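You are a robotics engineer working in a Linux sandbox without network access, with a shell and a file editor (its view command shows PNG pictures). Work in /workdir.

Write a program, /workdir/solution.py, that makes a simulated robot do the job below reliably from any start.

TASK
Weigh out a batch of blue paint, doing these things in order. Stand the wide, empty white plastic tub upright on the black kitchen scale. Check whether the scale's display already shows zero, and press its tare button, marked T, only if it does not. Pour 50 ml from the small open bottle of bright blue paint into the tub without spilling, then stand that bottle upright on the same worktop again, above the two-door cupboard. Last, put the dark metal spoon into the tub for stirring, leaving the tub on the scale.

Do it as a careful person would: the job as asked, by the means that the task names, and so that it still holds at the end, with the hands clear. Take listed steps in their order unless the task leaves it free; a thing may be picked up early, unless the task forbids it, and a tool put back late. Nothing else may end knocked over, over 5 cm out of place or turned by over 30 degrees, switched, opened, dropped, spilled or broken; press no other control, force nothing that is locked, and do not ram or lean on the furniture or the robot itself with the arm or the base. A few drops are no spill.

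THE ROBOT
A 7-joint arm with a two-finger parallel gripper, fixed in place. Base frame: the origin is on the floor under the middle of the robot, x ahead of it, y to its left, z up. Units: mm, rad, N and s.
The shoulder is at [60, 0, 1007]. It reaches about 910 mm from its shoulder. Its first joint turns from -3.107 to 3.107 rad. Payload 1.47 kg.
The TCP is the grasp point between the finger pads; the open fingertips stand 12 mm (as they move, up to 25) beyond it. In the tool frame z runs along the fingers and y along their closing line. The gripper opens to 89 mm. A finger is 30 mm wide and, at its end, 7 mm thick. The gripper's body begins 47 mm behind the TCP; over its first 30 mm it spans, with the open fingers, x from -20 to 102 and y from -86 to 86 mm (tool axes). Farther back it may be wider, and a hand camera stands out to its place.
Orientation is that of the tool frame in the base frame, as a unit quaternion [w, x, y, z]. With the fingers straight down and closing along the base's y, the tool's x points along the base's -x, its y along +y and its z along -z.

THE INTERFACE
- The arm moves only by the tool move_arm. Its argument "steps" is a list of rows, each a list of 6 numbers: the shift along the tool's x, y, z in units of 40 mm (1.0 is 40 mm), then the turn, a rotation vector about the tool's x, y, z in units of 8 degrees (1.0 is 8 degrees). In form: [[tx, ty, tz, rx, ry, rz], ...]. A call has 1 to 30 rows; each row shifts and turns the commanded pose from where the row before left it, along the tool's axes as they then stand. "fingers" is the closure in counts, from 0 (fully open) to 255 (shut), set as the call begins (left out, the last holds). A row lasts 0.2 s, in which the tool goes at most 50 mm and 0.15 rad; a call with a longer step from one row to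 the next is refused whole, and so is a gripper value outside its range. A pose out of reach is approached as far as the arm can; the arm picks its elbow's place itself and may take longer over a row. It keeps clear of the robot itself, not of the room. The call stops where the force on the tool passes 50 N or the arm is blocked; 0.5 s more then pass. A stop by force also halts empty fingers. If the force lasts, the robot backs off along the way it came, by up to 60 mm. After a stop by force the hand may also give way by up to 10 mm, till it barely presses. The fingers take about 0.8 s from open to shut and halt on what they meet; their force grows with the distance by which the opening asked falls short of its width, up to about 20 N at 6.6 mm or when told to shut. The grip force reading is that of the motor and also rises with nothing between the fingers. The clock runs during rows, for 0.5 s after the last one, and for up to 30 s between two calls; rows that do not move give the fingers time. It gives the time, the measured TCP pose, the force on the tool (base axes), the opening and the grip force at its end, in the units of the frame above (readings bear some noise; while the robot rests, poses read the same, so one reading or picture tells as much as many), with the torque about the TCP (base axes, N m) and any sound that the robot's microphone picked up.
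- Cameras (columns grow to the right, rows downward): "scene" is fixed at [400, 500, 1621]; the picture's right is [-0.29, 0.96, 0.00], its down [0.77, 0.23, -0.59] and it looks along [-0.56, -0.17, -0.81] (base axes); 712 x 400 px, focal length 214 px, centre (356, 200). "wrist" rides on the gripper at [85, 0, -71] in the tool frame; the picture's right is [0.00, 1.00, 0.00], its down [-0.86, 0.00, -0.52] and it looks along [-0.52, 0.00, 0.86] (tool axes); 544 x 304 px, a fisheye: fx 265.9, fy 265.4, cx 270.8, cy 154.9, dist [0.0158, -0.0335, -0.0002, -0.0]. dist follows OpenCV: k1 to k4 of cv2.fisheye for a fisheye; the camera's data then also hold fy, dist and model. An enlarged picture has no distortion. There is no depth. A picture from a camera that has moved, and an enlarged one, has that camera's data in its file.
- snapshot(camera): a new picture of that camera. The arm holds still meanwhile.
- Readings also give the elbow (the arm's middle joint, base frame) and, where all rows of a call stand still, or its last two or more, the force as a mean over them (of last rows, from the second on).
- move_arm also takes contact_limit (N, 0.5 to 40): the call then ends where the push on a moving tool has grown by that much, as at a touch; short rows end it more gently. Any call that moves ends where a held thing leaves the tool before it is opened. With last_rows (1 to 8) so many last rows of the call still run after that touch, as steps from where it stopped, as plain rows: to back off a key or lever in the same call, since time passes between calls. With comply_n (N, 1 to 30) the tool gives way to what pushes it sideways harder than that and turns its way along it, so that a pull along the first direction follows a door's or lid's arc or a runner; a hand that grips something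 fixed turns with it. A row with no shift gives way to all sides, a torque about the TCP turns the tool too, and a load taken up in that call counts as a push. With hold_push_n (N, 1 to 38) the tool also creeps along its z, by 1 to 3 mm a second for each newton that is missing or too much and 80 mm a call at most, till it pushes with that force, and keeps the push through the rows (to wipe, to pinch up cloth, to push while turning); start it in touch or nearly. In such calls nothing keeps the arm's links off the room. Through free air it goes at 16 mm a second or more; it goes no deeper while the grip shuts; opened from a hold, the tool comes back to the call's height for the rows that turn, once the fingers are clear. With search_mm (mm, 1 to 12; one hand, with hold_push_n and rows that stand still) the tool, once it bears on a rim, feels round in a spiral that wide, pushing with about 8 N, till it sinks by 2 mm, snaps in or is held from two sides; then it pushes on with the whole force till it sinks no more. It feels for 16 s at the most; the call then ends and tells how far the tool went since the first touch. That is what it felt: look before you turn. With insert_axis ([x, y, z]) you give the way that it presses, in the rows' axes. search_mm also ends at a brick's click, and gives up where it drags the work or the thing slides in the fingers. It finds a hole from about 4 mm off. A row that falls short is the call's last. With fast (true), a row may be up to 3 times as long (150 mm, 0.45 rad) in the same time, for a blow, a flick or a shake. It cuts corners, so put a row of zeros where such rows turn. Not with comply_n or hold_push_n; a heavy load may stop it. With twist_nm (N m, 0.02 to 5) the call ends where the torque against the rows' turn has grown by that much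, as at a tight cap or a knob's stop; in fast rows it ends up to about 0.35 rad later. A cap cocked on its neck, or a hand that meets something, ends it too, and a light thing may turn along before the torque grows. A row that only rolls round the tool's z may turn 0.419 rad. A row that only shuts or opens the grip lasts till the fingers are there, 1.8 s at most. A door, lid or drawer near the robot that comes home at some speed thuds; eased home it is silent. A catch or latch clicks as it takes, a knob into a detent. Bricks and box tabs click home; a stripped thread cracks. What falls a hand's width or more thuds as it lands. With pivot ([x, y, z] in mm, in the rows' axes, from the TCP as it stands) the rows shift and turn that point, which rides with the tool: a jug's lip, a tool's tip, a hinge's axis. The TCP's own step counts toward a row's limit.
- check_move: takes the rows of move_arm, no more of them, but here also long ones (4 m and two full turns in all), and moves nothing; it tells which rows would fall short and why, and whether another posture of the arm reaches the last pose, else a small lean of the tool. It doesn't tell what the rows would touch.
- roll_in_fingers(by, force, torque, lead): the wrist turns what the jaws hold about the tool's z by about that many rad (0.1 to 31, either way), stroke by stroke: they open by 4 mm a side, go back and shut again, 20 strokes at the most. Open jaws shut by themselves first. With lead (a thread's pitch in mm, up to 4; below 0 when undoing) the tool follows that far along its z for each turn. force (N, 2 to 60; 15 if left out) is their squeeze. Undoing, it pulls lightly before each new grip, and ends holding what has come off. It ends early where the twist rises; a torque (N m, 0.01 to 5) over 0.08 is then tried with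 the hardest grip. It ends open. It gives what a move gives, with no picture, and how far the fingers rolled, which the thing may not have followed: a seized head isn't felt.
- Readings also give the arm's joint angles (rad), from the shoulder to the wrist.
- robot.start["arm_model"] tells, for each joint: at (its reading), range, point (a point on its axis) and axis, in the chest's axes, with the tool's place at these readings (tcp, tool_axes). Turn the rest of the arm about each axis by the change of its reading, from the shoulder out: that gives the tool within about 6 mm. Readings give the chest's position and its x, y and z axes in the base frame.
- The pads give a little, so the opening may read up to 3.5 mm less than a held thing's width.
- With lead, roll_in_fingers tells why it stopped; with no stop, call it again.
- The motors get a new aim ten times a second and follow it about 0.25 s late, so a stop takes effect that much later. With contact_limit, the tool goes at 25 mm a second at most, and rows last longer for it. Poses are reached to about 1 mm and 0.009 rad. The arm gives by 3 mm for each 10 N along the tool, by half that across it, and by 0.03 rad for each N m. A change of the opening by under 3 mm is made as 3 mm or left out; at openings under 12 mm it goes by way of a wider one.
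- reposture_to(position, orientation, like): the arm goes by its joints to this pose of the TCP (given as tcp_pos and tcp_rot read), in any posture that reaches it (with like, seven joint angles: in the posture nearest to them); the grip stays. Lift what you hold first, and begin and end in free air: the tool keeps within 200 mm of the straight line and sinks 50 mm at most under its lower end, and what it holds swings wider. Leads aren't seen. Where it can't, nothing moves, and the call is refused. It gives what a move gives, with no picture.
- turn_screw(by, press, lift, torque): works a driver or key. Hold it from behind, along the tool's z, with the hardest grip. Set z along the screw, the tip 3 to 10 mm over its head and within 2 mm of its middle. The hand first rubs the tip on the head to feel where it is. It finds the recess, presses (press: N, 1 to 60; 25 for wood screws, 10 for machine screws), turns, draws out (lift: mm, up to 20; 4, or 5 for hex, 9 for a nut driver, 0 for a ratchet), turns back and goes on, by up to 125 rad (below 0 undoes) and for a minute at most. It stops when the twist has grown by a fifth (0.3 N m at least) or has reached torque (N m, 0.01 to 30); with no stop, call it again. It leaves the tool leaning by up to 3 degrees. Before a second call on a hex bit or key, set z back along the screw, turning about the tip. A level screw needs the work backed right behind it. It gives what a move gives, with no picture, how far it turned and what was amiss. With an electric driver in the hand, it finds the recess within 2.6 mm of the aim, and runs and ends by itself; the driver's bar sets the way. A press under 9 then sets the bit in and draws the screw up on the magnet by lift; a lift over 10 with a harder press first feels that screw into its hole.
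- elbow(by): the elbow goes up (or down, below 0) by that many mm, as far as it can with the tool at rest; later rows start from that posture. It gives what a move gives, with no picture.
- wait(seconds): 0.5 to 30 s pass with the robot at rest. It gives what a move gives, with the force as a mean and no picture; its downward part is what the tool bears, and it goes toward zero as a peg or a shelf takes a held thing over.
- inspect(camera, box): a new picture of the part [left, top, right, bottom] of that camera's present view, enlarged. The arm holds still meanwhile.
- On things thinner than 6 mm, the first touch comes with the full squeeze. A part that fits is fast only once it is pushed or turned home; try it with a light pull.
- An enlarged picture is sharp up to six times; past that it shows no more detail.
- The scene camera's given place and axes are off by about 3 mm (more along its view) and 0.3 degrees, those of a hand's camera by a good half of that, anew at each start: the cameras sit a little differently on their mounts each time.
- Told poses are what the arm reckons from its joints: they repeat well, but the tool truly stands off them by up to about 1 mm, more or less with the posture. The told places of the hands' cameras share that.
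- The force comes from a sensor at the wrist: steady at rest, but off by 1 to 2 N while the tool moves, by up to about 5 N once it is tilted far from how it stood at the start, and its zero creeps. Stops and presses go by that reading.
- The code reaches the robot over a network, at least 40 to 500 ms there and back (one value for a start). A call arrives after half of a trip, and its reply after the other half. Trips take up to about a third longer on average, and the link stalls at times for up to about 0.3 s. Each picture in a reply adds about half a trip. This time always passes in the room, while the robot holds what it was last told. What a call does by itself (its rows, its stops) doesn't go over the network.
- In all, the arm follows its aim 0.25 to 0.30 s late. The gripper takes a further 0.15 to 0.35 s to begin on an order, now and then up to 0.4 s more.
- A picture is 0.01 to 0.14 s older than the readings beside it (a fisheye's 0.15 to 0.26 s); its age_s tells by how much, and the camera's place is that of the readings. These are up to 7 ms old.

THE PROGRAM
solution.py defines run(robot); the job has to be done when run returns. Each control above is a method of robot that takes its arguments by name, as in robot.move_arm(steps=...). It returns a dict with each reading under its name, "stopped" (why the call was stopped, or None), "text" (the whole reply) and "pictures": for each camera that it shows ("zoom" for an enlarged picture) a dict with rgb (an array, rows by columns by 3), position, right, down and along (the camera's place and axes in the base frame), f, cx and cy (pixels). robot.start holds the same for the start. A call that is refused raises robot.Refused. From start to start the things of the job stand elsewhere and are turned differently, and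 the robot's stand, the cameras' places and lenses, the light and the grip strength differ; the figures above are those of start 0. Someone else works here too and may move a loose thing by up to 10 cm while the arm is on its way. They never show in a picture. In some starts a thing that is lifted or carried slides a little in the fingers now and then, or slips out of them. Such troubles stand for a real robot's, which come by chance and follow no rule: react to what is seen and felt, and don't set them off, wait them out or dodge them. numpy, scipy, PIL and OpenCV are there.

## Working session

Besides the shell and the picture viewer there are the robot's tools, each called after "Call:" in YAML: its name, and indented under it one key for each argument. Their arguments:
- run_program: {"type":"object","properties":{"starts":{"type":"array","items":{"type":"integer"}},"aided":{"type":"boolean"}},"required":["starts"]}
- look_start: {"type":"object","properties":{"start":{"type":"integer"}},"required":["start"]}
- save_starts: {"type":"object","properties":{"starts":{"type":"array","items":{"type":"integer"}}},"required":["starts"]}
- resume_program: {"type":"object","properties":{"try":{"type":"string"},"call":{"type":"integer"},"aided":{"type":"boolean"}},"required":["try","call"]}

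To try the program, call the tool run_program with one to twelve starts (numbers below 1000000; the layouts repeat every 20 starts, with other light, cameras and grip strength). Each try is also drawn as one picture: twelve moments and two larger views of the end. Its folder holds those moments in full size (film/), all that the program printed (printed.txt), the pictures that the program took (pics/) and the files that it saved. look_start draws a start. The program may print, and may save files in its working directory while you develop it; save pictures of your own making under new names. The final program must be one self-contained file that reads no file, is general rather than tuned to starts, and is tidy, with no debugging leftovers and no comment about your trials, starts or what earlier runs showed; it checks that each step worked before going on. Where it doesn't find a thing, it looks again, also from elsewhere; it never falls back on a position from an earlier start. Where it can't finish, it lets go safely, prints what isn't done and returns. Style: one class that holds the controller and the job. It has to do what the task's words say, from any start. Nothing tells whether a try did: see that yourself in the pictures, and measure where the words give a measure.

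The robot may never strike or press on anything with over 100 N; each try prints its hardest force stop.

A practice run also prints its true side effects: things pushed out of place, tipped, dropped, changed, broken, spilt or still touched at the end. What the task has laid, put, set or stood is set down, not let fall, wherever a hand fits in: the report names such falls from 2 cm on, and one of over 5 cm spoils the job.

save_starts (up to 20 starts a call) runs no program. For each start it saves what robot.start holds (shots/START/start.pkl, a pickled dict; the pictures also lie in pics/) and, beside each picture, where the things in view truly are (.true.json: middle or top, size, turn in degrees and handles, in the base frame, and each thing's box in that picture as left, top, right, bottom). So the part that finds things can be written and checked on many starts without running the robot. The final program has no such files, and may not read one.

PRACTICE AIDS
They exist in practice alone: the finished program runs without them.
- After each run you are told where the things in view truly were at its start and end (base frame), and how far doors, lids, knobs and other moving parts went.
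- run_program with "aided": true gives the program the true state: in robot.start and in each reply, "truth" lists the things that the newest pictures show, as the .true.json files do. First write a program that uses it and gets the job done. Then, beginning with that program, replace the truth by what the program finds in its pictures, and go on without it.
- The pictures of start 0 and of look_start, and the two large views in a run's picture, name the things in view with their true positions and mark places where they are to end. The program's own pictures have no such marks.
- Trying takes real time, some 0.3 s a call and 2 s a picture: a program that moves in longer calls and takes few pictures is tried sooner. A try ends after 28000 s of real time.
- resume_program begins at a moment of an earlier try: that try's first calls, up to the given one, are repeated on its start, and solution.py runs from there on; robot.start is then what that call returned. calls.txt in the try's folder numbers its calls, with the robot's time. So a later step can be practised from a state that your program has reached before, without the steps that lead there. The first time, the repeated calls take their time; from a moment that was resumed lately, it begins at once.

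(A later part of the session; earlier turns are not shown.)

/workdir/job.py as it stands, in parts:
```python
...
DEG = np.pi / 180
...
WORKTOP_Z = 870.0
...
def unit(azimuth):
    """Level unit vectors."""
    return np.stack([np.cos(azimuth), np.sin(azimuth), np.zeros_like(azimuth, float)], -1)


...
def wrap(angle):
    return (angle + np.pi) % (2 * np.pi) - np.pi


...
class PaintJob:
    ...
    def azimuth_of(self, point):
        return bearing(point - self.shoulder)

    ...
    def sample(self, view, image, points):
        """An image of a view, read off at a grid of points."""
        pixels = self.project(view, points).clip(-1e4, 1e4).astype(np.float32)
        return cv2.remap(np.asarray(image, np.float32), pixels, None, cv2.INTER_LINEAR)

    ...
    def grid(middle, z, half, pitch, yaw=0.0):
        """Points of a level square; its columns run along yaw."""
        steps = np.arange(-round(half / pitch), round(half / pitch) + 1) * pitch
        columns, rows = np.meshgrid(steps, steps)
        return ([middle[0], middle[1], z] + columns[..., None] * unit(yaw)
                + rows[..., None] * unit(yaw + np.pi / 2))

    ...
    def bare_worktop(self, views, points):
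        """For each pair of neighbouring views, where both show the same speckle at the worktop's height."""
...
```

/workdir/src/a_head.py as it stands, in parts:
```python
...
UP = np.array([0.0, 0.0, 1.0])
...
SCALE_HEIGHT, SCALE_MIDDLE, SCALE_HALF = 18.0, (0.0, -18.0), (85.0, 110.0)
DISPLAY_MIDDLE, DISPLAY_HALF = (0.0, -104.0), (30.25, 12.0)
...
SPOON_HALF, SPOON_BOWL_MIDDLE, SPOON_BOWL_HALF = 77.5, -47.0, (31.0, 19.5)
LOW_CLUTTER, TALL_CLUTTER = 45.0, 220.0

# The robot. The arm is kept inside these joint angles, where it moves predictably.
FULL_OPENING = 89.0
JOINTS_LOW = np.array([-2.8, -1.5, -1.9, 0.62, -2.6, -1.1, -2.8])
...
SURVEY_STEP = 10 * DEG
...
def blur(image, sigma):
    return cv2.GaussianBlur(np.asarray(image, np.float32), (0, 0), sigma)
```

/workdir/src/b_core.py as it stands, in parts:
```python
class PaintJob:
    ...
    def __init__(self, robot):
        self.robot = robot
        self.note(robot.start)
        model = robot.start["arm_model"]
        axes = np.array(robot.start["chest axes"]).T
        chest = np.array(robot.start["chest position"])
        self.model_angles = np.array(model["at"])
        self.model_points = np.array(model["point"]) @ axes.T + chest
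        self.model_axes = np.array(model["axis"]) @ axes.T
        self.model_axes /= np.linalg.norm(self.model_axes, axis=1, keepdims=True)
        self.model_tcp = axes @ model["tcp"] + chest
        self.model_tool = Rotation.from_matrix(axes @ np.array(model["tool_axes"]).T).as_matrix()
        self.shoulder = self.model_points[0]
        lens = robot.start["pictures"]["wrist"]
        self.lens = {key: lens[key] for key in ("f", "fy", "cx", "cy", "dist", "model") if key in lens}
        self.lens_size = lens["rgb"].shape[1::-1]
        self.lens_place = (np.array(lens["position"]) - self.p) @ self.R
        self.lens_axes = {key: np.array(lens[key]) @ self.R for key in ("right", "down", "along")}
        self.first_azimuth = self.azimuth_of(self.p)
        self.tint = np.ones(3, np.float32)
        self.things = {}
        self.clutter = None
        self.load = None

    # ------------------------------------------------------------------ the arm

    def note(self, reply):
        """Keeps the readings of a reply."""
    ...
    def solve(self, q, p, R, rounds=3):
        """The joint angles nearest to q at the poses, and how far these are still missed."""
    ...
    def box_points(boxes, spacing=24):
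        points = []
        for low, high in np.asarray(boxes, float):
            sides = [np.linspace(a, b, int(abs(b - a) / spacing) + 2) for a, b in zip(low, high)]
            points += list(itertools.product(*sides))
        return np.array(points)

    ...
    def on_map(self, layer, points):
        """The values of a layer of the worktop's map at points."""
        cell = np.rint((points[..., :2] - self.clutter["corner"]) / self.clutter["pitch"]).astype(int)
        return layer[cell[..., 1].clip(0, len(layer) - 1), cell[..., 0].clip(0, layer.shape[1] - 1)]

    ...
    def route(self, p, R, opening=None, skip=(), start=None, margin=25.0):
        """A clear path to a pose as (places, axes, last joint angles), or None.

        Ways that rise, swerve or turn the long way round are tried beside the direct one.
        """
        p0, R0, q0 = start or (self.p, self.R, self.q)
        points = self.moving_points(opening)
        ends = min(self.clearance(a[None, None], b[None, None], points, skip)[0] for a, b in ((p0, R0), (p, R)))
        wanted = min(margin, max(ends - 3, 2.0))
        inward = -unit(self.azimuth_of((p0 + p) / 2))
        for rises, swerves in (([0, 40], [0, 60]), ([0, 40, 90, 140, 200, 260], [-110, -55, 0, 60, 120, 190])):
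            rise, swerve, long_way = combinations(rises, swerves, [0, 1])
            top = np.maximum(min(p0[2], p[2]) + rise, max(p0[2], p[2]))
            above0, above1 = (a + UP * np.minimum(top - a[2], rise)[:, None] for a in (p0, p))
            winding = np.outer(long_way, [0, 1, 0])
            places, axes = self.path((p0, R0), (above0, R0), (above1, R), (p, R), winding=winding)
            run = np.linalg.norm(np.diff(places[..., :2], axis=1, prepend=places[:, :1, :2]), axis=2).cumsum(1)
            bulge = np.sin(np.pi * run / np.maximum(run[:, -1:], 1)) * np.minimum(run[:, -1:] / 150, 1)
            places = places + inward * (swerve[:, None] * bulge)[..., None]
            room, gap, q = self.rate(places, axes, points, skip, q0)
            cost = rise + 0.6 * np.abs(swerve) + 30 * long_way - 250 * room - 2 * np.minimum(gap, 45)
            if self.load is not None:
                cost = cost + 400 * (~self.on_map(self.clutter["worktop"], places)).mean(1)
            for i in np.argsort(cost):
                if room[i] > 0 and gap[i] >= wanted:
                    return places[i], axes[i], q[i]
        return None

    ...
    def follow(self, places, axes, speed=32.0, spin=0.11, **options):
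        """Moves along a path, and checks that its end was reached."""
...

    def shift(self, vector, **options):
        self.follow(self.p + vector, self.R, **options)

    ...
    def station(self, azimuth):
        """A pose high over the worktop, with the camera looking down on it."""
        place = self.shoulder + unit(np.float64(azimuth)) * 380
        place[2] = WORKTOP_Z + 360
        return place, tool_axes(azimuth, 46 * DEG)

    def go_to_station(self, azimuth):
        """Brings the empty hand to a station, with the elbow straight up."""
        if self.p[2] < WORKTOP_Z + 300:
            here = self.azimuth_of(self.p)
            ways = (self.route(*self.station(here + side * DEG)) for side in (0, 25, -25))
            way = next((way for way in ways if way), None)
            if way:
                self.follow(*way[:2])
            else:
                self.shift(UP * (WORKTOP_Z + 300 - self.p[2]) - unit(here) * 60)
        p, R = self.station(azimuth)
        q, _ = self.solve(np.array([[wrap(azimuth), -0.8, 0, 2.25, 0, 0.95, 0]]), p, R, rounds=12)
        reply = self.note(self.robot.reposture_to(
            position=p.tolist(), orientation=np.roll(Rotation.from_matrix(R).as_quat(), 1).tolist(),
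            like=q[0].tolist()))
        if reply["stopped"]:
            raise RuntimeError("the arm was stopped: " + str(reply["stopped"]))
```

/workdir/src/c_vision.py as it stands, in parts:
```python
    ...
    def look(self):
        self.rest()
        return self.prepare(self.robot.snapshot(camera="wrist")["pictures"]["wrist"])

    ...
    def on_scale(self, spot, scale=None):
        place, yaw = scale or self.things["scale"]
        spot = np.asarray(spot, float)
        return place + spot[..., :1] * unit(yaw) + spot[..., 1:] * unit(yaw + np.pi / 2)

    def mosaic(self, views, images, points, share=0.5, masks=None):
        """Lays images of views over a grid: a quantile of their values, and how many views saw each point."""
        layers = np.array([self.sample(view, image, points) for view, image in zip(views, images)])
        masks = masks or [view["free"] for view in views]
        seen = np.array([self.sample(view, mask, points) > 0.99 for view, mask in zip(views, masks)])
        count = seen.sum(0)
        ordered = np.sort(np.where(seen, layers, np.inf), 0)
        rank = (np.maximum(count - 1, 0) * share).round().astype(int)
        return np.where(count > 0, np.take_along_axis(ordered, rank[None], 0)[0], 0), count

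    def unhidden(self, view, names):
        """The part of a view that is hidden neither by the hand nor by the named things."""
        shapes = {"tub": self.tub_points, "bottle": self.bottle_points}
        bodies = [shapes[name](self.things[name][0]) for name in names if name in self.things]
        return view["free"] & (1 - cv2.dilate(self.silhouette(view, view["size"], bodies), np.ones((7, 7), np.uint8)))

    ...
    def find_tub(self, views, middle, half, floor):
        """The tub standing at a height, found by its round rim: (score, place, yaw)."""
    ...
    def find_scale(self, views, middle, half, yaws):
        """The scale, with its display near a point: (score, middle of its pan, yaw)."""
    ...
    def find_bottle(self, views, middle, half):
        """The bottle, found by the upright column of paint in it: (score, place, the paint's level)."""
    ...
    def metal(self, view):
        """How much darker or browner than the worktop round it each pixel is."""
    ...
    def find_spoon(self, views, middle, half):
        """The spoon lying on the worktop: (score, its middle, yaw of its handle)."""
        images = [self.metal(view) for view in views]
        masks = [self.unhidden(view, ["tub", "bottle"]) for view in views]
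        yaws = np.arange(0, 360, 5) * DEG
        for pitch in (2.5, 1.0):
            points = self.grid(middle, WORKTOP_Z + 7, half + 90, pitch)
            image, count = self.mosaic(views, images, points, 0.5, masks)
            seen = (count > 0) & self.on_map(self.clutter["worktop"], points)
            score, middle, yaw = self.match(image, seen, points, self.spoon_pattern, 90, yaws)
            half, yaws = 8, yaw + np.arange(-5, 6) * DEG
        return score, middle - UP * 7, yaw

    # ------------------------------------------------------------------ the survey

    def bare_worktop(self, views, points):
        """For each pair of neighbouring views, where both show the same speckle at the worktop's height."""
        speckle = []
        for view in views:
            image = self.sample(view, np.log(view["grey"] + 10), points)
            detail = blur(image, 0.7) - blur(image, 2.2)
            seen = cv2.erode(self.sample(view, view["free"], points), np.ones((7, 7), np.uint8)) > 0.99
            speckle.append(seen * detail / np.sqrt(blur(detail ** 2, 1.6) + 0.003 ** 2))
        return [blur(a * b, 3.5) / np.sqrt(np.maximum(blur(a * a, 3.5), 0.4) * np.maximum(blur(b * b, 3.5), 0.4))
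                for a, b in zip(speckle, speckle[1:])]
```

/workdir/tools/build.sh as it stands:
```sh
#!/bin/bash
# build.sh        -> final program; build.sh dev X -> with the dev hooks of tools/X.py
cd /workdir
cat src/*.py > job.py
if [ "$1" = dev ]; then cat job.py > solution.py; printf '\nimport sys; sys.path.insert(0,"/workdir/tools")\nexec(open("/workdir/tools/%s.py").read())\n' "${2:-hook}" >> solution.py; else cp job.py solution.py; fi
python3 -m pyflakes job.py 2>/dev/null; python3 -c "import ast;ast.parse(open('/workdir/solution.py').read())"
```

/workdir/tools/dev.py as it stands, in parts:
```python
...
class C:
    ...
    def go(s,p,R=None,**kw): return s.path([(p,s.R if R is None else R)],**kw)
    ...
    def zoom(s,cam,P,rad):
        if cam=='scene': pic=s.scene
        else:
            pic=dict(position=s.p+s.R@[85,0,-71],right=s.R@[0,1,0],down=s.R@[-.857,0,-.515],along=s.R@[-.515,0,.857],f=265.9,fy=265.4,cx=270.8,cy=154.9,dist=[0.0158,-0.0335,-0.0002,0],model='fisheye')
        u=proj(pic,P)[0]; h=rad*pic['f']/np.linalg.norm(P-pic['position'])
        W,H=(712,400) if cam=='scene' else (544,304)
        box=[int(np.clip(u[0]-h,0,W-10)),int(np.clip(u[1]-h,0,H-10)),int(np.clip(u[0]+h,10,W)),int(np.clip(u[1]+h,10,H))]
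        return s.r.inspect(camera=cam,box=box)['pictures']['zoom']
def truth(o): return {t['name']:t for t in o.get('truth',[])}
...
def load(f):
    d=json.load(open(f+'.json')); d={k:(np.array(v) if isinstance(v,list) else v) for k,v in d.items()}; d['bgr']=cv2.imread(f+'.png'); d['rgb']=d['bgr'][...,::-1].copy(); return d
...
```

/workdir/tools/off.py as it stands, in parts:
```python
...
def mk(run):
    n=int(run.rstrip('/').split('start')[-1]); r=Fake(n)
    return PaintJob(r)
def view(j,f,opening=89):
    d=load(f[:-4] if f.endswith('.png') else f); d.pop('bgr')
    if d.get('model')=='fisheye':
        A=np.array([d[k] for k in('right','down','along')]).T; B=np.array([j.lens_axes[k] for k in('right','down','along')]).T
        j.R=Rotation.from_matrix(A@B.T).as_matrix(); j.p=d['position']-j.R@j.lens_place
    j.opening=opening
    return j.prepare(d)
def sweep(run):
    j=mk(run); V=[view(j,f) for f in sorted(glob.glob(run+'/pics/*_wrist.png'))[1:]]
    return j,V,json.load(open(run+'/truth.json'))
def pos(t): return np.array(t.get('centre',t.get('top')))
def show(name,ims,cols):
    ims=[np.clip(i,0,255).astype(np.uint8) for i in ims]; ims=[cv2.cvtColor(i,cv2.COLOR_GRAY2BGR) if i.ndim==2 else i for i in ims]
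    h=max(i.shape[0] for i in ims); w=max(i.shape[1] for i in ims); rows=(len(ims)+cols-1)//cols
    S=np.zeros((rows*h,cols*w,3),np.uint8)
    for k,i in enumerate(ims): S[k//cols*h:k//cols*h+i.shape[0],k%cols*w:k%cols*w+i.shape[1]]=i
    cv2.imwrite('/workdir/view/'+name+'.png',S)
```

View /workdir/view/a.png

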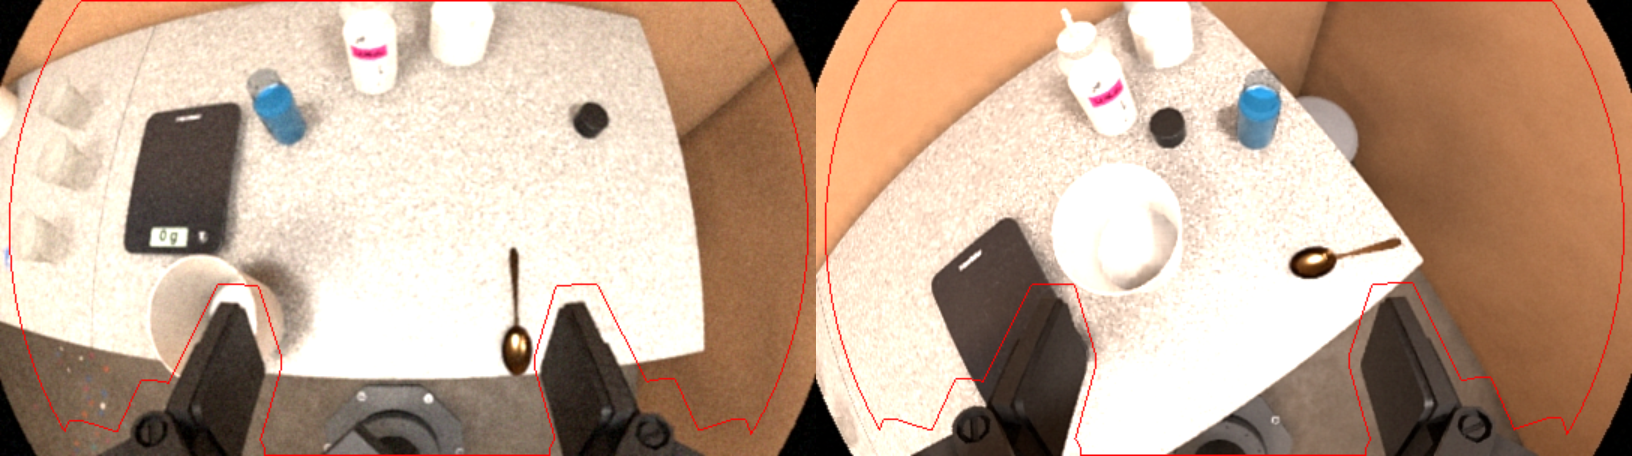

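```bash
cd /workdir && cat > /tmp/t1.py <<'EOF'
from off import *
ims=[]
for n in (22,24,30,35,38):
    j,V,T=sweep(f'runs/011_start{n}')
    t=time.time()
    pts=j.grid(j.shoulder+unit(np.float64(j.azimuth_of(V[len(V)//2]['position'])))*520,WORKTOP_Z,480,2.0)
    B=np.array(j.bare_worktop(V,pts))
    seen=np.array([cv2.erode(j.sample(v,v['free'],pts),np.ones((15,15),np.uint8))>.99 for v in V])
    ps=seen[1:]&seen[:-1]
    B=np.where(ps,B,-1); pad=-np.ones_like(B[:1])
    bare=np.maximum(np.r_[pad,B],np.r_[B,pad]); ok=bare>-1
    nb=np.clip((0.7-bare)/0.3,0,1)*ok
    def hull(zs):
        num=0;den=0
        for v,m,o in zip(V,nb,ok):
            c=v['position']
            for z in zs:
                q=c[:2]+(pts[...,:2]-c[:2])*(c[2]-870)/(c[2]-870-z)
                uv=((q-pts[0,0,:2])/2).astype(np.float32)
                num=num+cv2.remap(m.astype(np.float32),uv,None,1); den=den+cv2.remap(o.astype(np.float32),uv,None,1)
        return num/np.maximum(den,1e-3),den
    h0,_=hull([0]); h1,d=hull([15,30,45,60,75,90])
    print(time.time()-t)
    def mark(im):
        im=cv2.cvtColor(np.clip(im*255,0,255).astype(np.uint8),cv2.COLOR_GRAY2BGR)
        for k,tt in T.items():
            if 'centre' in tt and 'size' in tt and tt.get('foot_top_z',[0])[0]<880 and tt['foot_top_z'][0]>850:
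                c=(pos(tt)[:2]-pts[0,0,:2])/2; cv2.circle(im,tuple(int(x) for x in c),int(min(tt['size'][:2])/4),(0,0,255),1)
        return im[::-1]
    ims+= [mark(nb[len(V)//2]),mark(h0),mark(h1)]
show('a',ims[:9],3); show('b',ims[9:],3)
EOF
./py /tmp/t1.py
```

```text
0.7287836074829102
0.691342830657959
0.6702523231506348
0.718325138092041
0.6472415924072266
```

View /workdir/view/a.png

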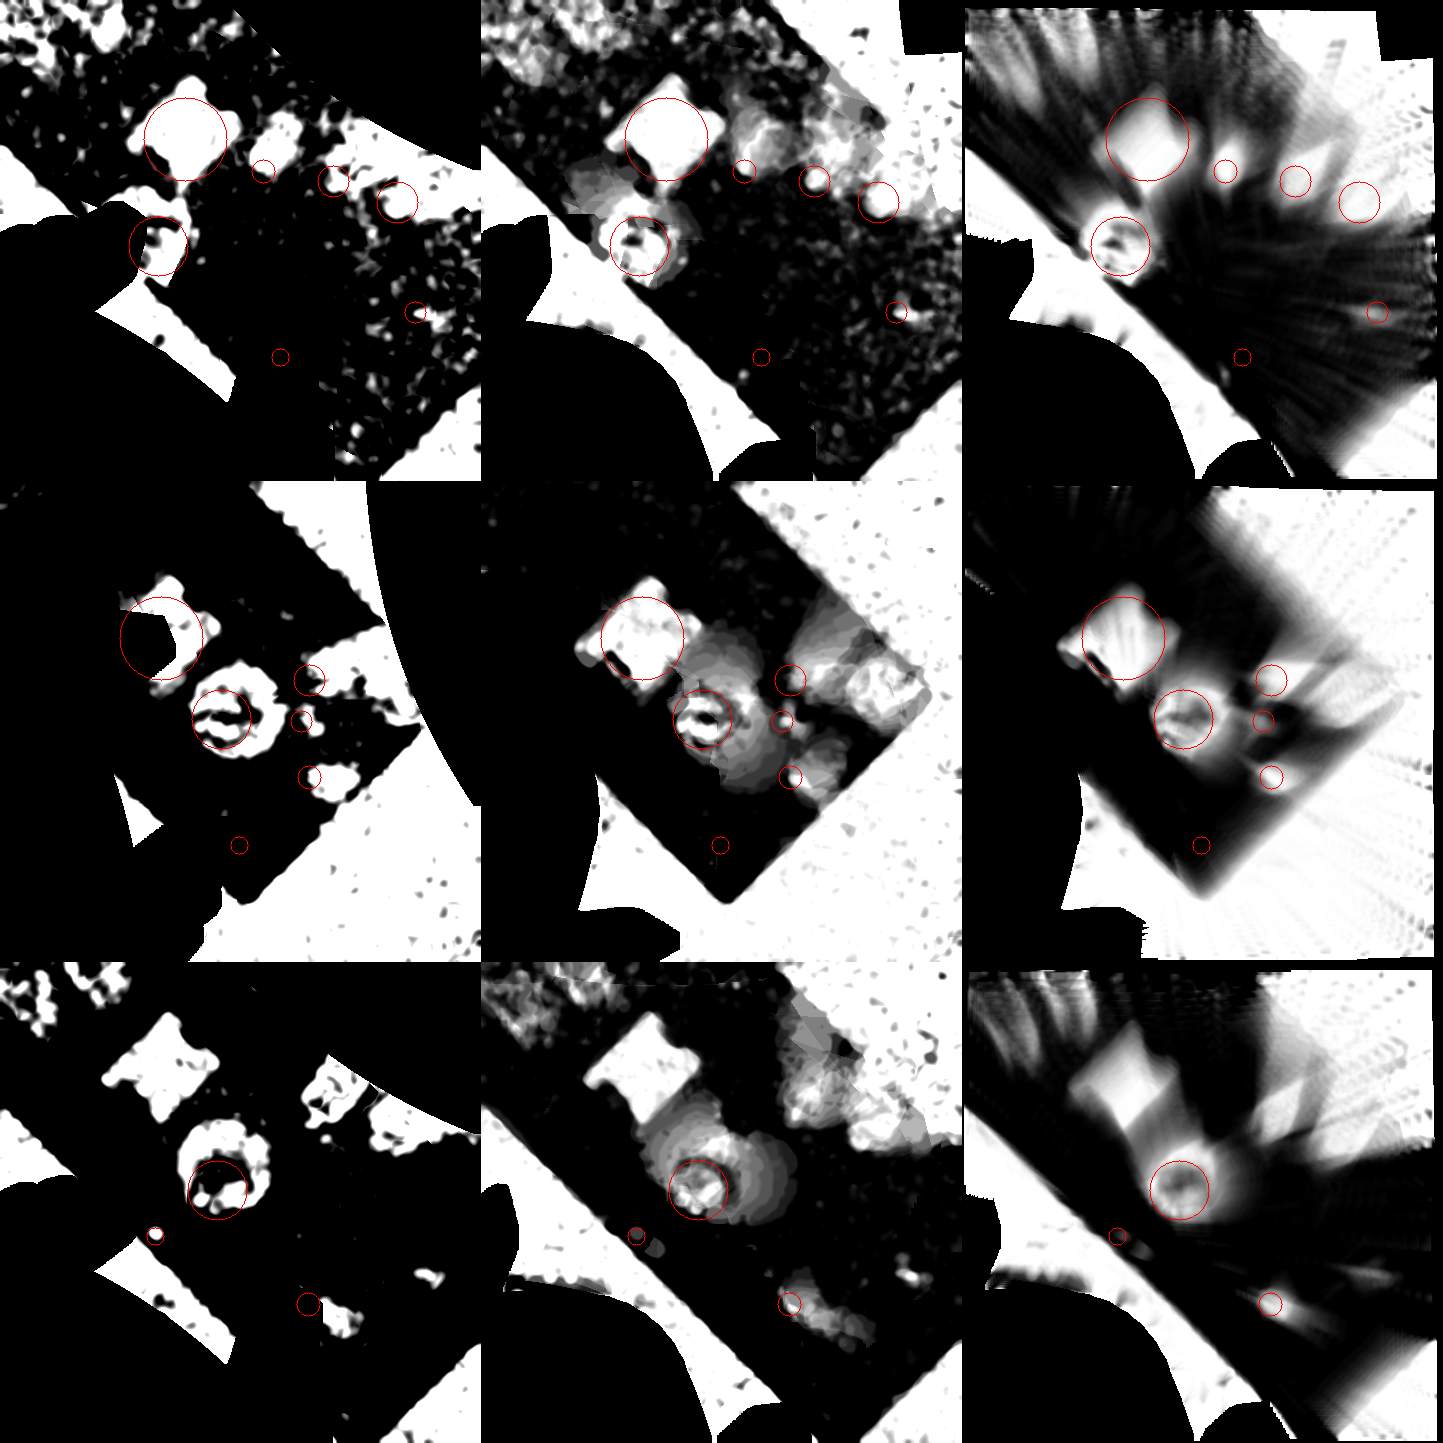

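```bash
cd /workdir && cat > /tmp/t3.py <<'EOF'
from off import *
for run in sorted(glob.glob('runs/009_*')+glob.glob('runs/010_*')):
    j=mk(run); T=json.load(open(run+'/truth.json')); c=load(run+'/pics/000_wrist')
    v=view(j,run+'/pics/000_wrist'); a0=j.azimuth_of(j.p)
    n=int(run.split('start')[-1]); T0={t['name']:t for t in json.load(open(glob.glob(f'shots/{n%20}/pics/*scene.true.json')[0]))} if 0 else None
    print(run[-7:],j.p,'az0 %.0f'%(a0/DEG),[ '%s %.0f/%.0f'%(k.split()[-1],wrap(j.azimuth_of(pos(T[k]))-a0)/DEG,np.linalg.norm((pos(T[k])-j.shoulder)[:2])) for k in('rinse tub','kitchen scale pan','cyan paint bottle','old spoon') if k in T],T['paint cupboard worktop']['top'][:2],T['paint cupboard worktop']['yaw'])
EOF
./py /tmp/t3.py; ls shots/2 shots/2/pics; python3 -c "
import json;d=json.load(open('/workdir/shots/2/pics/000_scene.true.json'));print(str(d)[:900])"
```

```text
start20 [ 377.33  105.34 1262.47] az0 18 ['tub 37/419', 'pan 58/638', 'bottle 38/554', 'spoon -8/495'] [480.0, 380.0] -45.0
start21 [  83.09  310.07 1275.31] az0 86 ['tub -16/420', 'pan -16/656', 'bottle -72/427', 'spoon -75/597'] [480.0, 450.0] -45.0
start22 [ 409.89  257.96 1200.99] az0 36 ['tub 36/437', 'pan 36/674', 'bottle 22/663', 'spoon -9/424'] [480.0, 450.0] -45.0
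start23 [  11.29  391.69 1201.09] az0 97 ['tub -44/503', 'pan -25/612', 'bottle -46/309', 'spoon -69/517'] [445.0, 415.0] -45.0
start24 [ 324.6   219.29 1262.1 ] az0 40 ['tub -18/488', 'pan 6/496', 'bottle -34/633', 'spoon -48/493'] [445.0, 344.0] -45.0
start25 [ 262.18  290.4  1228.08] az0 55 ['tub -13/518', 'pan 8/575', 'bottle -28/578', 'spoon -43/644'] [445.0, 415.0] -45.0
start26 [ 390.66  247.86 1261.07] az0 37 ['tub 27/574', 'pan 43/669', 'bottle 21/369', 'spoon -15/518'] [445.0, 415.0] -45.0
start27 [ 338.6  -313.93 1200.86] az0 -48 ['tub 32/406', 'pan 56/482', 'bottle 2/532', 'spoon -6/393'] [558.0, -21.0] -90.0
start29 [  35.59  318.71 1271.29] az0 94 ['tub -32/418', 'pan -20/592', 'bottle -35/588', 'spoon -65/500'] [445.0, 486.0] -45.0
start30 [ 196.04  340.22 1240.15] az0 68 ['tub -8/518', 'pan 9/704', 'bottle -41/491', 'spoon 2/382'] [480.0, 450.0] -45.0
start31 [ 299.2   114.87 1252.13] az0 26 ['tub 36/587', 'pan 51/701', 'bottle 21/510', 'spoon 5/520'] [445.0, 486.0] -45.0
start32 [ 305.59   96.9  1322.39] az0 22 ['tub -52/406', 'pan -19/478', 'bottle -38/631', 'spoon -72/530'] [558.0, -21.0] -90.0
start33 [ 316.84  230.37 1261.4 ] az0 42 ['tub 15/594', 'pan 32/684', 'bottle -2/649', 'spoon 1/396'] [480.0, 450.0] -45.0
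start34 [ 291.75  133.48 1284.28] az0 30 ['tub 26/423', 'pan 41/662', 'bottle 11/496', 'spoon 4/639'] [480.0, 450.0] -45.0
start35 [ 290.03  137.15 1285.96] az0 31 ['tub 27/464', 'pan 47/652', 'bottle 31/650', 'spoon -10/442'] [445.0, 415.0] -45.0
start36 [ 387.27   62.68 1230.08] az0 11 ['tub 18/374', 'pan 54/578', 'bottle 2/596', 'spoon 26/532'] [445.0, 415.0] -45.0
start37 [ 257.57  295.82 1228.06] az0 56 ['tub -5/515', 'pan 13/600', 'bottle -39/424', 'spoon -34/565'] [480.0, 380.0] -45.0
start38 [ 301.85  107.86 1282.6 ] az0 24 ['tub 11/467', 'pan 33/558', 'bottle 18/623', 'spoon -18/468'] [410.0, 450.0] -45.0
start39 [ 228.09  226.91 1293.02] az0 53 ['tub -3/513', 'pan 17/549', 'bottle -18/475', 'spoon -35/539'] [445.0, 344.0] -45.0
shots/2:
pics
start.pkl

shots/2/pics:
000_scene.json
000_scene.png
000_scene.true.json
000_wrist.json
000_wrist.png
000_wrist.true.json
{'time_s': 0.0, 'things': [{'name': 'rinse tub', 'centre': [194.0, 416.0, 930.0], 'size': [126.0, 123.0, 120.0], 'yaw': 46.0, 'tilt': 0, 'foot_top_z': [870.0, 990.0], 'box': [285, 232, 331, 285]}, {'name': 'kitchen scale pan', 'top': [260.0, 643.0, 888.0], 'size': [146.0, 140.0], 'yaw': -45.0}, {'name': 'kitchen scale tare button', 'centre': [225.0, 530.0, 889.0], 'handles': [[225.0, 530.0, 891.0]], 'moves': 'slides', 'axis': [0.0, 0.0, -1.0], 'now': -0.0, 'shut_open': [0.0, 2.0], 'box': [339, 287, 345, 294]}, {'name': 'cyan paint bottle', 'centre': [404.0, 566.0, 930.0], 'size': [49.0, 49.0, 120.0], 'yaw': -94.0, 'tilt': 0, 'foot_top_z': [870.0, 990.0], 'box': [310, 349, 334, 375]}, {'name': 'paint cupboard worktop', 'top': [480.0, 450.0, 870.0], 'size': [892.0, 560.0], 'yaw': -45.0}, {'name': 'old spoon', 'centre': [437.0, 194.0, 873.0], 'size': [155.0, 39.0, 11.0], 'yaw': 44.0, 'tilt'
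```

```bash
cd /workdir && python3 - <<'EOF'
s=open('src/c_vision.py').read()
i=s.index("    # ------------------------------------------------------------------ the survey")
s=s[:i]+'''    # ------------------------------------------------------------------ the survey

    def bare_worktop(self, views, points):
        """For each pair of neighbouring views, how well both show the same speckle over a grid; -1 if unseen."""
        speckle, seen = [], []
        for view in views:
            image = self.sample(view, np.log(view["grey"] + 10), points)
            detail = blur(image, 0.7) - blur(image, 2.2)
            speckle.append(detail / np.sqrt(blur(detail ** 2, 1.6) + 0.003 ** 2))
            seen.append(cv2.erode(self.sample(view, view["free"], points), np.ones((15, 15), np.uint8)) > 0.99)
        power = [np.maximum(blur(a * a, 3.5), 0.4) for a in speckle]
        return np.array([np.where(seen[i] & seen[i + 1],
                                  blur(speckle[i] * speckle[i + 1], 3.5) / np.sqrt(power[i] * power[i + 1]), -1)
                         for i in range(len(views) - 1)])

    def map_worktop(self, views, points, pairs):
        """Outlines the worktop, and takes its grey as the measure of the camera's tint."""
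        bare = cv2.morphologyEx((np.sort(pairs, 0)[-2] > 0.55).astype(np.uint8), cv2.MORPH_OPEN, np.ones((15, 15)))
        labels, count = ndimage.label(bare)
        if not count:
            return False
        bare = labels == np.bincount(labels.ravel())[1:].argmax() + 1
        outline = cv2.convexHull(np.argwhere(bare)[:, ::-1].astype(np.int32))
        worktop = cv2.fillConvexPoly(np.zeros(bare.shape, np.uint8), outline, 1)
        inset = ndimage.distance_transform_edt(worktop) - ndimage.distance_transform_edt(1 - worktop)
        pitch = np.linalg.norm(points[0, 1] - points[0, 0])
        self.clutter = {"corner": points[0, 0, :2], "pitch": pitch, "inset": inset * pitch - 8, "gaps": []}
        colours = np.concatenate([self.sample(view, view["rgb"], points)[bare & (pair > 0.55)]
                                  for view, pair in zip(views, pairs)])
        self.tint = np.median(colours / (colours.mean(1, keepdims=True) + 1), 0).astype(np.float32)
        return True

    def map_clutter(self, views, points, pairs):
        """Maps what else stands on the worktop: tall things hide it from all views, low ones darken it."""
        unseen = -np.ones_like(pairs[:1])
        bare = np.maximum(np.r_[unseen, pairs], np.r_[pairs, unseen])
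        masks = [self.unhidden(view, ["tub", "bottle", "scale"]) for view in views]
        votes, cover = np.zeros((2,) + points.shape[:2])
        for view, mask, agreement in zip(views, masks, bare):
            seen = ((agreement > -1) * self.sample(view, mask, points)).astype(np.float32)
            hidden = (np.clip((0.7 - agreement) / 0.3, 0, 1) * seen).astype(np.float32)
            eye = view["position"] - UP * WORKTOP_Z
            for z in range(15, 100, 15):
                behind = eye[:2] + (points[..., :2] - eye[:2]) * eye[2] / (eye[2] - z)
                cells = ((behind - self.clutter["corner"]) / self.clutter["pitch"]).astype(np.float32)
                votes += cv2.remap(hidden, cells, None, cv2.INTER_LINEAR)
                cover += cv2.remap(seen, cells, None, cv2.INTER_LINEAR)
        inset = self.clutter["inset"]
        tall = (blur(votes / (cover + 1), 1.5) > 0.68) & (inset > 15)
        dark, count = self.mosaic(views, [self.metal(view) for view in views], points + UP * 15, 0.4, masks)
        spoon, yaw = self.things.get("spoon", (self.shoulder, 0.0))
        along = np.clip((points - spoon) @ unit(yaw), -SPOON_HALF + 15, SPOON_HALF - 15)
        beside_spoon = np.linalg.norm((points - spoon - along[..., None] * unit(yaw))[..., :2], axis=2) < 32
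        low = (dark > 0.7) & (count > 1) & (inset > 15) & ~beside_spoon
        unknown = (inset < -120) & (np.linalg.norm((points - self.shoulder)[..., :2], axis=2) > 560)
        for top, taken in ((LOW_CLUTTER, low), (TALL_CLUTTER, tall | unknown)):
            taken = ndimage.binary_opening(taken, iterations=5)
            if taken.any():
                gaps = ndimage.distance_transform_edt(~taken) - ndimage.distance_transform_edt(taken)
                self.clutter["gaps"].append((top, gaps * self.clutter["pitch"]))

    def study(self, views, wanted):
        """Maps the worktop from a sweep of views and finds the wanted things on it."""
        middle = self.shoulder + unit(self.azimuth_of(views[len(views) // 2]["position"])) * 430
        points = self.grid(middle, WORKTOP_Z, 640, 2.0)
        pairs = self.bare_worktop(views, points)
        for name in wanted:
            self.things.pop(name, None)
        if self.map_worktop(views, points, pairs):
            for name in wanted:
                self.find(name, views, middle, 480)
            self.map_clutter(views, points, pairs)

    def find(self, name, views, middle, half):
        """Looks for a thing round a point in some views, and notes its place if it is there."""
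        if name == "tub":
            floor = WORKTOP_Z + SCALE_HEIGHT * ("tub" in self.done)
            score, place, yaw = self.find_tub(views, middle, half, floor)
        elif name == "scale":
            known = self.things.get("scale")
            yaws = np.arange(0, 360, 6) * DEG if known is None else known[1] + np.arange(-30, 31, 5) * DEG
            score, place, yaw = self.find_scale(views, self.on_scale(DISPLAY_MIDDLE) if known else middle, half, yaws)
        elif name == "bottle":
            (score, place, level), yaw = self.find_bottle(views, middle, half), 0.0
            self.level = level if score > SURE[name] else self.level
        else:
            score, place, yaw = self.find_spoon(views, middle, half)
        self.last_score = score
        if score > SURE[name]:
            self.things[name] = (place, yaw)
        return score > SURE[name]

    def survey(self, wanted):
        """Sweeps the camera along the worktop, on and on until the wanted things lie well inside the sweep."""
        known = [self.azimuth_of(place) for place, _ in self.things.values()]
        middle = self.azimuth_of(self.p)
        first, last, views = -2, 2, {}
        while True:
            steps = [wrap(azimuth - middle) / SURVEY_STEP for azimuth in known]
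            first = max(min([first] + [round(step - 1.4) for step in steps]), -13)
            last = min(max([last] + [round(step + 1.4) for step in steps]), 13)
            missing = [step for step in range(first, last + 1) if step not in views]
            if not missing:
                break
            here = wrap(self.azimuth_of(self.p) - middle) / SURVEY_STEP
            for step in missing[::1 if abs(missing[0] - here) < abs(missing[-1] - here) else -1]:
                self.go_to_station(middle + step * SURVEY_STEP)
                views[step] = self.look()
            self.study([views[step] for step in sorted(views)], wanted)
            known = [self.azimuth_of(place) for place, _ in self.things.values()]
            if any(name not in self.things for name in wanted):
                first, last = first - 3, last + 3
        for name in wanted:
            if name not in self.things:
                raise RuntimeError(f"the {name} is nowhere to be seen")
'''
s=s.replace('''        shapes = {"tub": self.tub_points, "bottle": self.bottle_points}
''','''        shapes = {"tub": self.tub_points, "bottle": self.bottle_points, "scale": self.scale_points}
''')
s=s.replace('''    def mosaic(''','''    def scale_points(self, place):
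        corners = self.box_points([[np.subtract(SCALE_MIDDLE, SCALE_HALF), np.add(SCALE_MIDDLE, SCALE_HALF)]], 45)
        top = self.on_scale(corners, (place, self.things["scale"][1]))
        return np.concatenate([top, top - UP * SCALE_HEIGHT])

    def mosaic(''')
s=s.replace('''self.on_map(self.clutter["worktop"], points)''','''(self.on_map(self.clutter["inset"], points) > 3)''')
open('src/c_vision.py','w').write(s)
s=open('src/b_core.py').read()
s=s.replace('''(~self.on_map(self.clutter["worktop"], places))''','''(self.on_map(self.clutter["inset"], places) < 0)''')
s=s.replace('''        self.load = None
''','''        self.load = None
        self.level = None
        self.done = []
''')
i=s.index("        p, R = self.station(azimuth)\n        q, _")
s=s[:i]+'''        p, R = self.station(azimuth)
        q, _ = self.solve(np.array([[wrap(azimuth), -0.8, 0, 2.25, 0, 0.95, 0]]), p, R, rounds=12)
        try:
            reply = self.note(self.robot.reposture_to(
                position=p.tolist(), orientation=np.roll(Rotation.from_matrix(R).as_quat(), 1).tolist(),
                like=q[0].tolist()))
        except self.robot.Refused:
            self.go(p, R)
            return
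        if reply["stopped"]:
            raise RuntimeError("the arm was stopped: " + str(reply["stopped"]))
'''
s=s.replace('''    def shift(self, vector''','''    def go(self, p, R, skip=(), **options):
        """Moves to a pose by a clear way."""
        way = self.route(p, R, skip=skip)
        if way is None:
            raise RuntimeError("there is no clear way for the arm")
        self.follow(*way[:2], **options)

    def shift(self, vector''')
open('src/b_core.py','w').write(s)
s=open('src/a_head.py').read()
s=s.replace('''
# The robot.''','''
# The score from which a find is trusted.
SURE = {"tub": 0.3, "scale": 0.6, "bottle": 0.5, "spoon": 0.55}

# The robot.''')
open('src/a_head.py','w').write(s)
EOF
bash tools/build.sh dev sweep
cat > /tmp/t4.py <<'EOF'
from off import *
N={'tub':'rinse tub','scale':'kitchen scale pan','bottle':'cyan paint bottle','spoon':'old spoon'}
ims=[]
for run in sys.argv[1:]:
    j,V,T=sweep(run); t=time.time()
    f=j.find; out=[]
    def find(name,*a):
        r=f(name,*a); tt=T[N[name]]
        if r:
            p,y=j.things[name]; out.append('%s %.2f %s %s'%(name,j.last_score,(p-pos(tt))[:2].round(1),'%.1f'%(wrap(y-tt['yaw']*DEG)/DEG) if name in('scale','spoon') else ''))
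        else: out.append('%s %.2f MISSING'%(name,j.last_score))
        return r
    j.find=find
    j.study(V,['tub','bottle','scale','spoon'])
    print(run[-7:],' | '.join(out),'lvl',j.level and round(j.level),j.tint,'%.1fs'%(time.time()-t))
    c=j.clutter; pts=j.grid(c['corner']+640,WORKTOP_Z,640,2.0)
    m,_=j.mosaic(V,[v['grey'] for v in V],pts); im=cv2.cvtColor(m.astype(np.uint8),cv2.COLOR_GRAY2BGR)
    for (top,g) in c['gaps']:
        cs,_=cv2.findContours((g<=0).astype(np.uint8),cv2.RETR_LIST,1); cv2.drawContours(im,cs,-1,(0,0,255) if top>100 else (0,255,0),1)
    cs,_=cv2.findContours((c['inset']>0).astype(np.uint8),cv2.RETR_LIST,1); cv2.drawContours(im,cs,-1,(255,0,0),1)
    for k,tt in T.items():
        if 'centre' in tt and 'size' in tt and 850<tt.get('foot_top_z',[0])[0]<880 and k not in N.values() and 'scale' not in k:
            cv2.circle(im,tuple(int(x) for x in (pos(tt)[:2]-pts[0,0,:2])/2),int(min(tt['size'][:2])/4),(0,255,255),1)
    ims.append(im[::-1][40:-60,60:-40])
show('a',ims[:6],3); 
if len(ims)>6: show('b',ims[6:12],3)
EOF
./py /tmp/t4.py runs/011_start{22,24,30,35,38}
```

```text
start22 tub 0.68 [-0.  -1.7]  | bottle 0.85 [-1.4  1.7]  | scale 0.86 [-0.7 -3. ] -1.0 | spoon 0.93 [-2.5 -1.2] 0.0 lvl 77 [1.08 0.99 0.91] 12.6s
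start24 tub 0.68 [ 0.4 -1. ]  | bottle 0.85 [ 2.3 -2.6]  | scale 0.89 [ 0.9 -1.5] -0.0 | spoon 0.93 [ 0.4 -0.5] 0.0 lvl 80 [1.11 0.98 0.89] 11.7s
start30 tub 0.62 [1.2 2.6]  | bottle 0.77 [ 2.  -0.9]  | scale 0.87 [-0.3  1.7] -0.0 | spoon 0.88 [-1.3  1.6] 1.0 lvl 80 [1.08 1.   0.9 ] 11.5s
start35 tub 0.65 [ 2.7 -0.8]  | bottle 0.85 [ 3.2 -0.8]  | scale 0.85 [ 4.  -3.5] -1.0 | spoon 0.91 [ 1.7 -0.8] 0.0 lvl 76 [1.06 0.97 0.95] 12.2s
start38 tub 0.66 [-1.6  0.7]  | bottle 0.85 [-1.1 -0.1]  | scale 0.89 [-1.  -2.3] -0.0 | spoon 0.87 [-1.1  0.7] 1.0 lvl 75 [1.09 0.99 0.89] 11.9s
```

View /workdir/view/a.png

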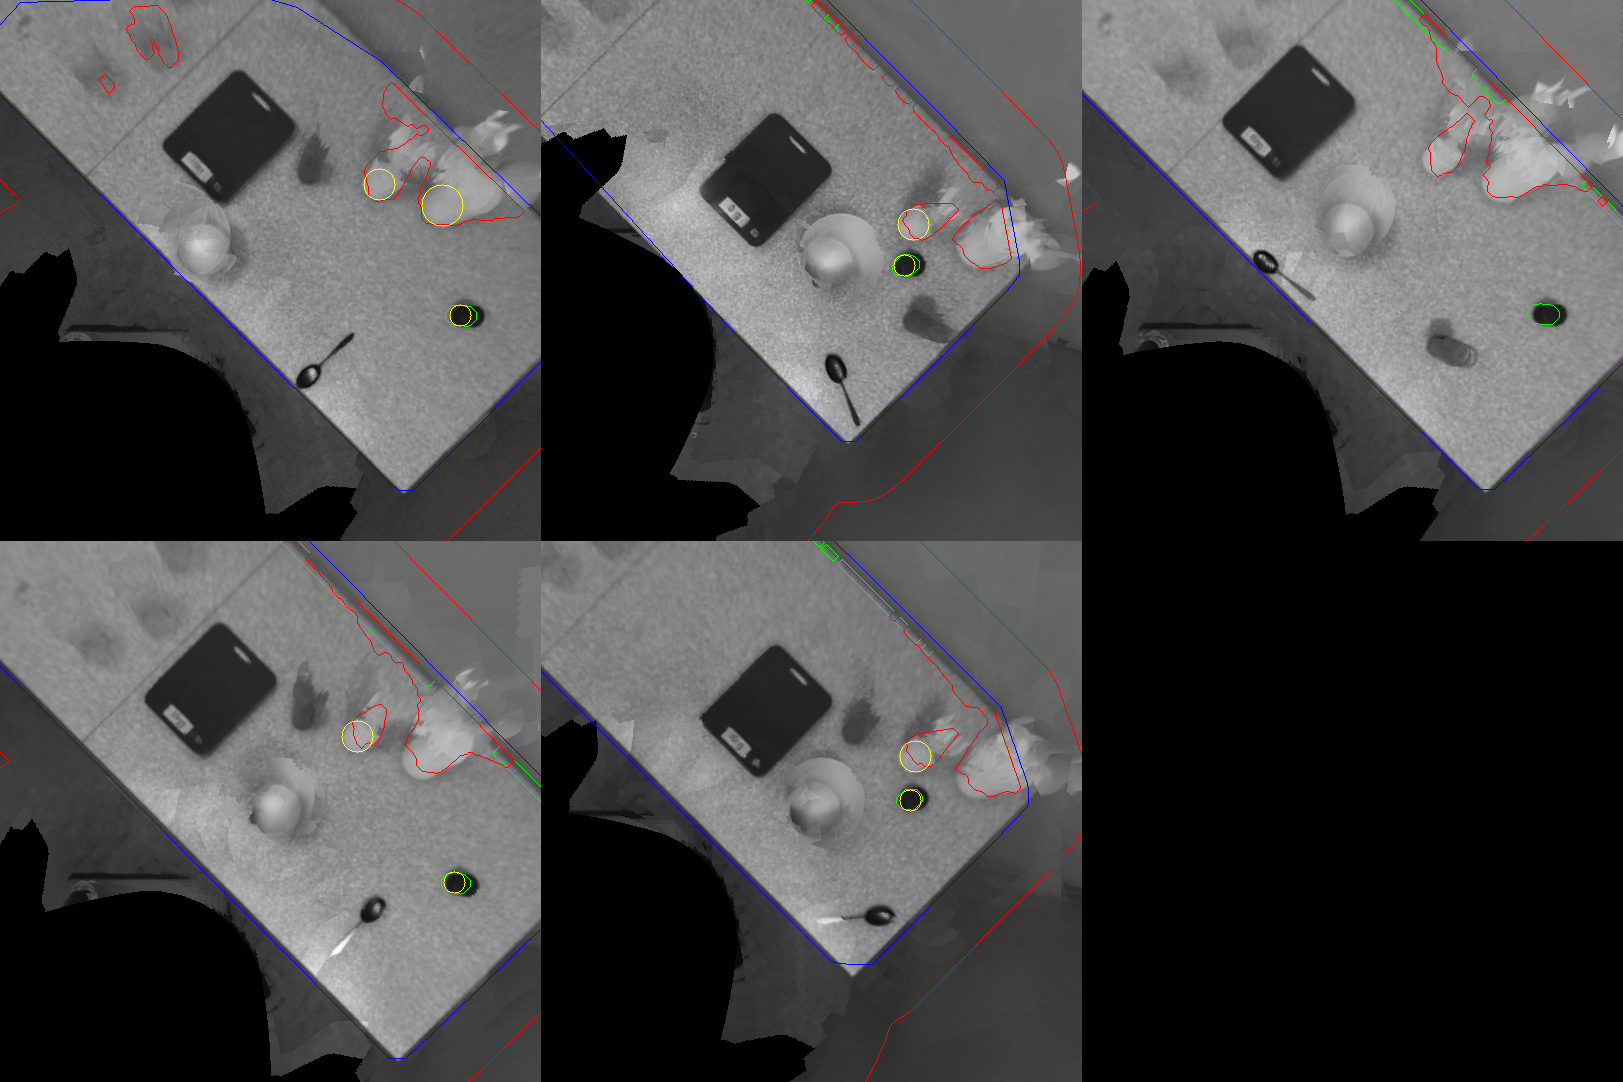

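```bash
cd /workdir && cat > /tmp/t5.py <<'EOF'
from off import *
ims=[]
for run in sorted(glob.glob('runs/009_*')+glob.glob('runs/010_*')):
    j=mk(run); T=json.load(open(run+'/truth.json')); tt=T['kitchen scale pan']
    sc=(pos(tt),tt['yaw']*DEG)
    for f in glob.glob(run+'/pics/*zoom.png'):
        v=load(f[:-4]); u,w=np.meshgrid(np.arange(-45,70,.4),np.arange(-84,-124,-.4))
        ims.append(j.sample(v,v['bgr'],j.on_scale(np.stack([u,w],-1),sc)))
show('a',ims,5)
import cProfile,pstats
j,V,T=sweep('runs/011_start35')
cProfile.run("j.study(V,['tub','bottle','scale','spoon'])",'/tmp/prof')
pstats.Stats('/tmp/prof').sort_stats('cumtime').print_stats(14)
EOF
./py /tmp/t5.py | cut -c1-130 | tail -20
```

```text
   Ordered by: cumulative time
   List reduced from 343 to 14 due to restriction <14>

   ncalls  tottime  percall  cumtime  percall filename:lineno(function)
        1    0.000    0.000   12.635   12.635 {built-in method builtins.exec}
        1    0.000    0.000   12.634   12.634 <string>:1(<module>)
        1    0.003    0.003   12.634   12.634 /workdir/job.py:745(study)
        4    0.002    0.000    9.845    2.461 /workdir/job.py:757(find)
        4    0.201    0.050    8.723    2.181 /workdir/job.py:530(match)
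      918    8.487    0.009    8.487    0.009 {filter2D}
      912    0.006    0.000    8.466    0.009 /workdir/job.py:546(total)
        1    0.001    0.001    5.183    5.183 /workdir/job.py:671(find_spoon)
        1    0.001    0.001    4.212    4.212 /workdir/job.py:595(find_scale)
        1    0.605    0.605    1.836    1.836 /workdir/job.py:716(map_clutter)
      239    0.043    0.000    1.833    0.008 /workdir/job.py:433(sample)
      619    0.898    0.001    1.540    0.002 /workdir/job.py:419(project)
        5    0.015    0.003    0.762    0.152 /workdir/job.py:514(mosaic)
       20    0.026    0.001    0.622    0.031 /workdir/job.py:661(metal)
```

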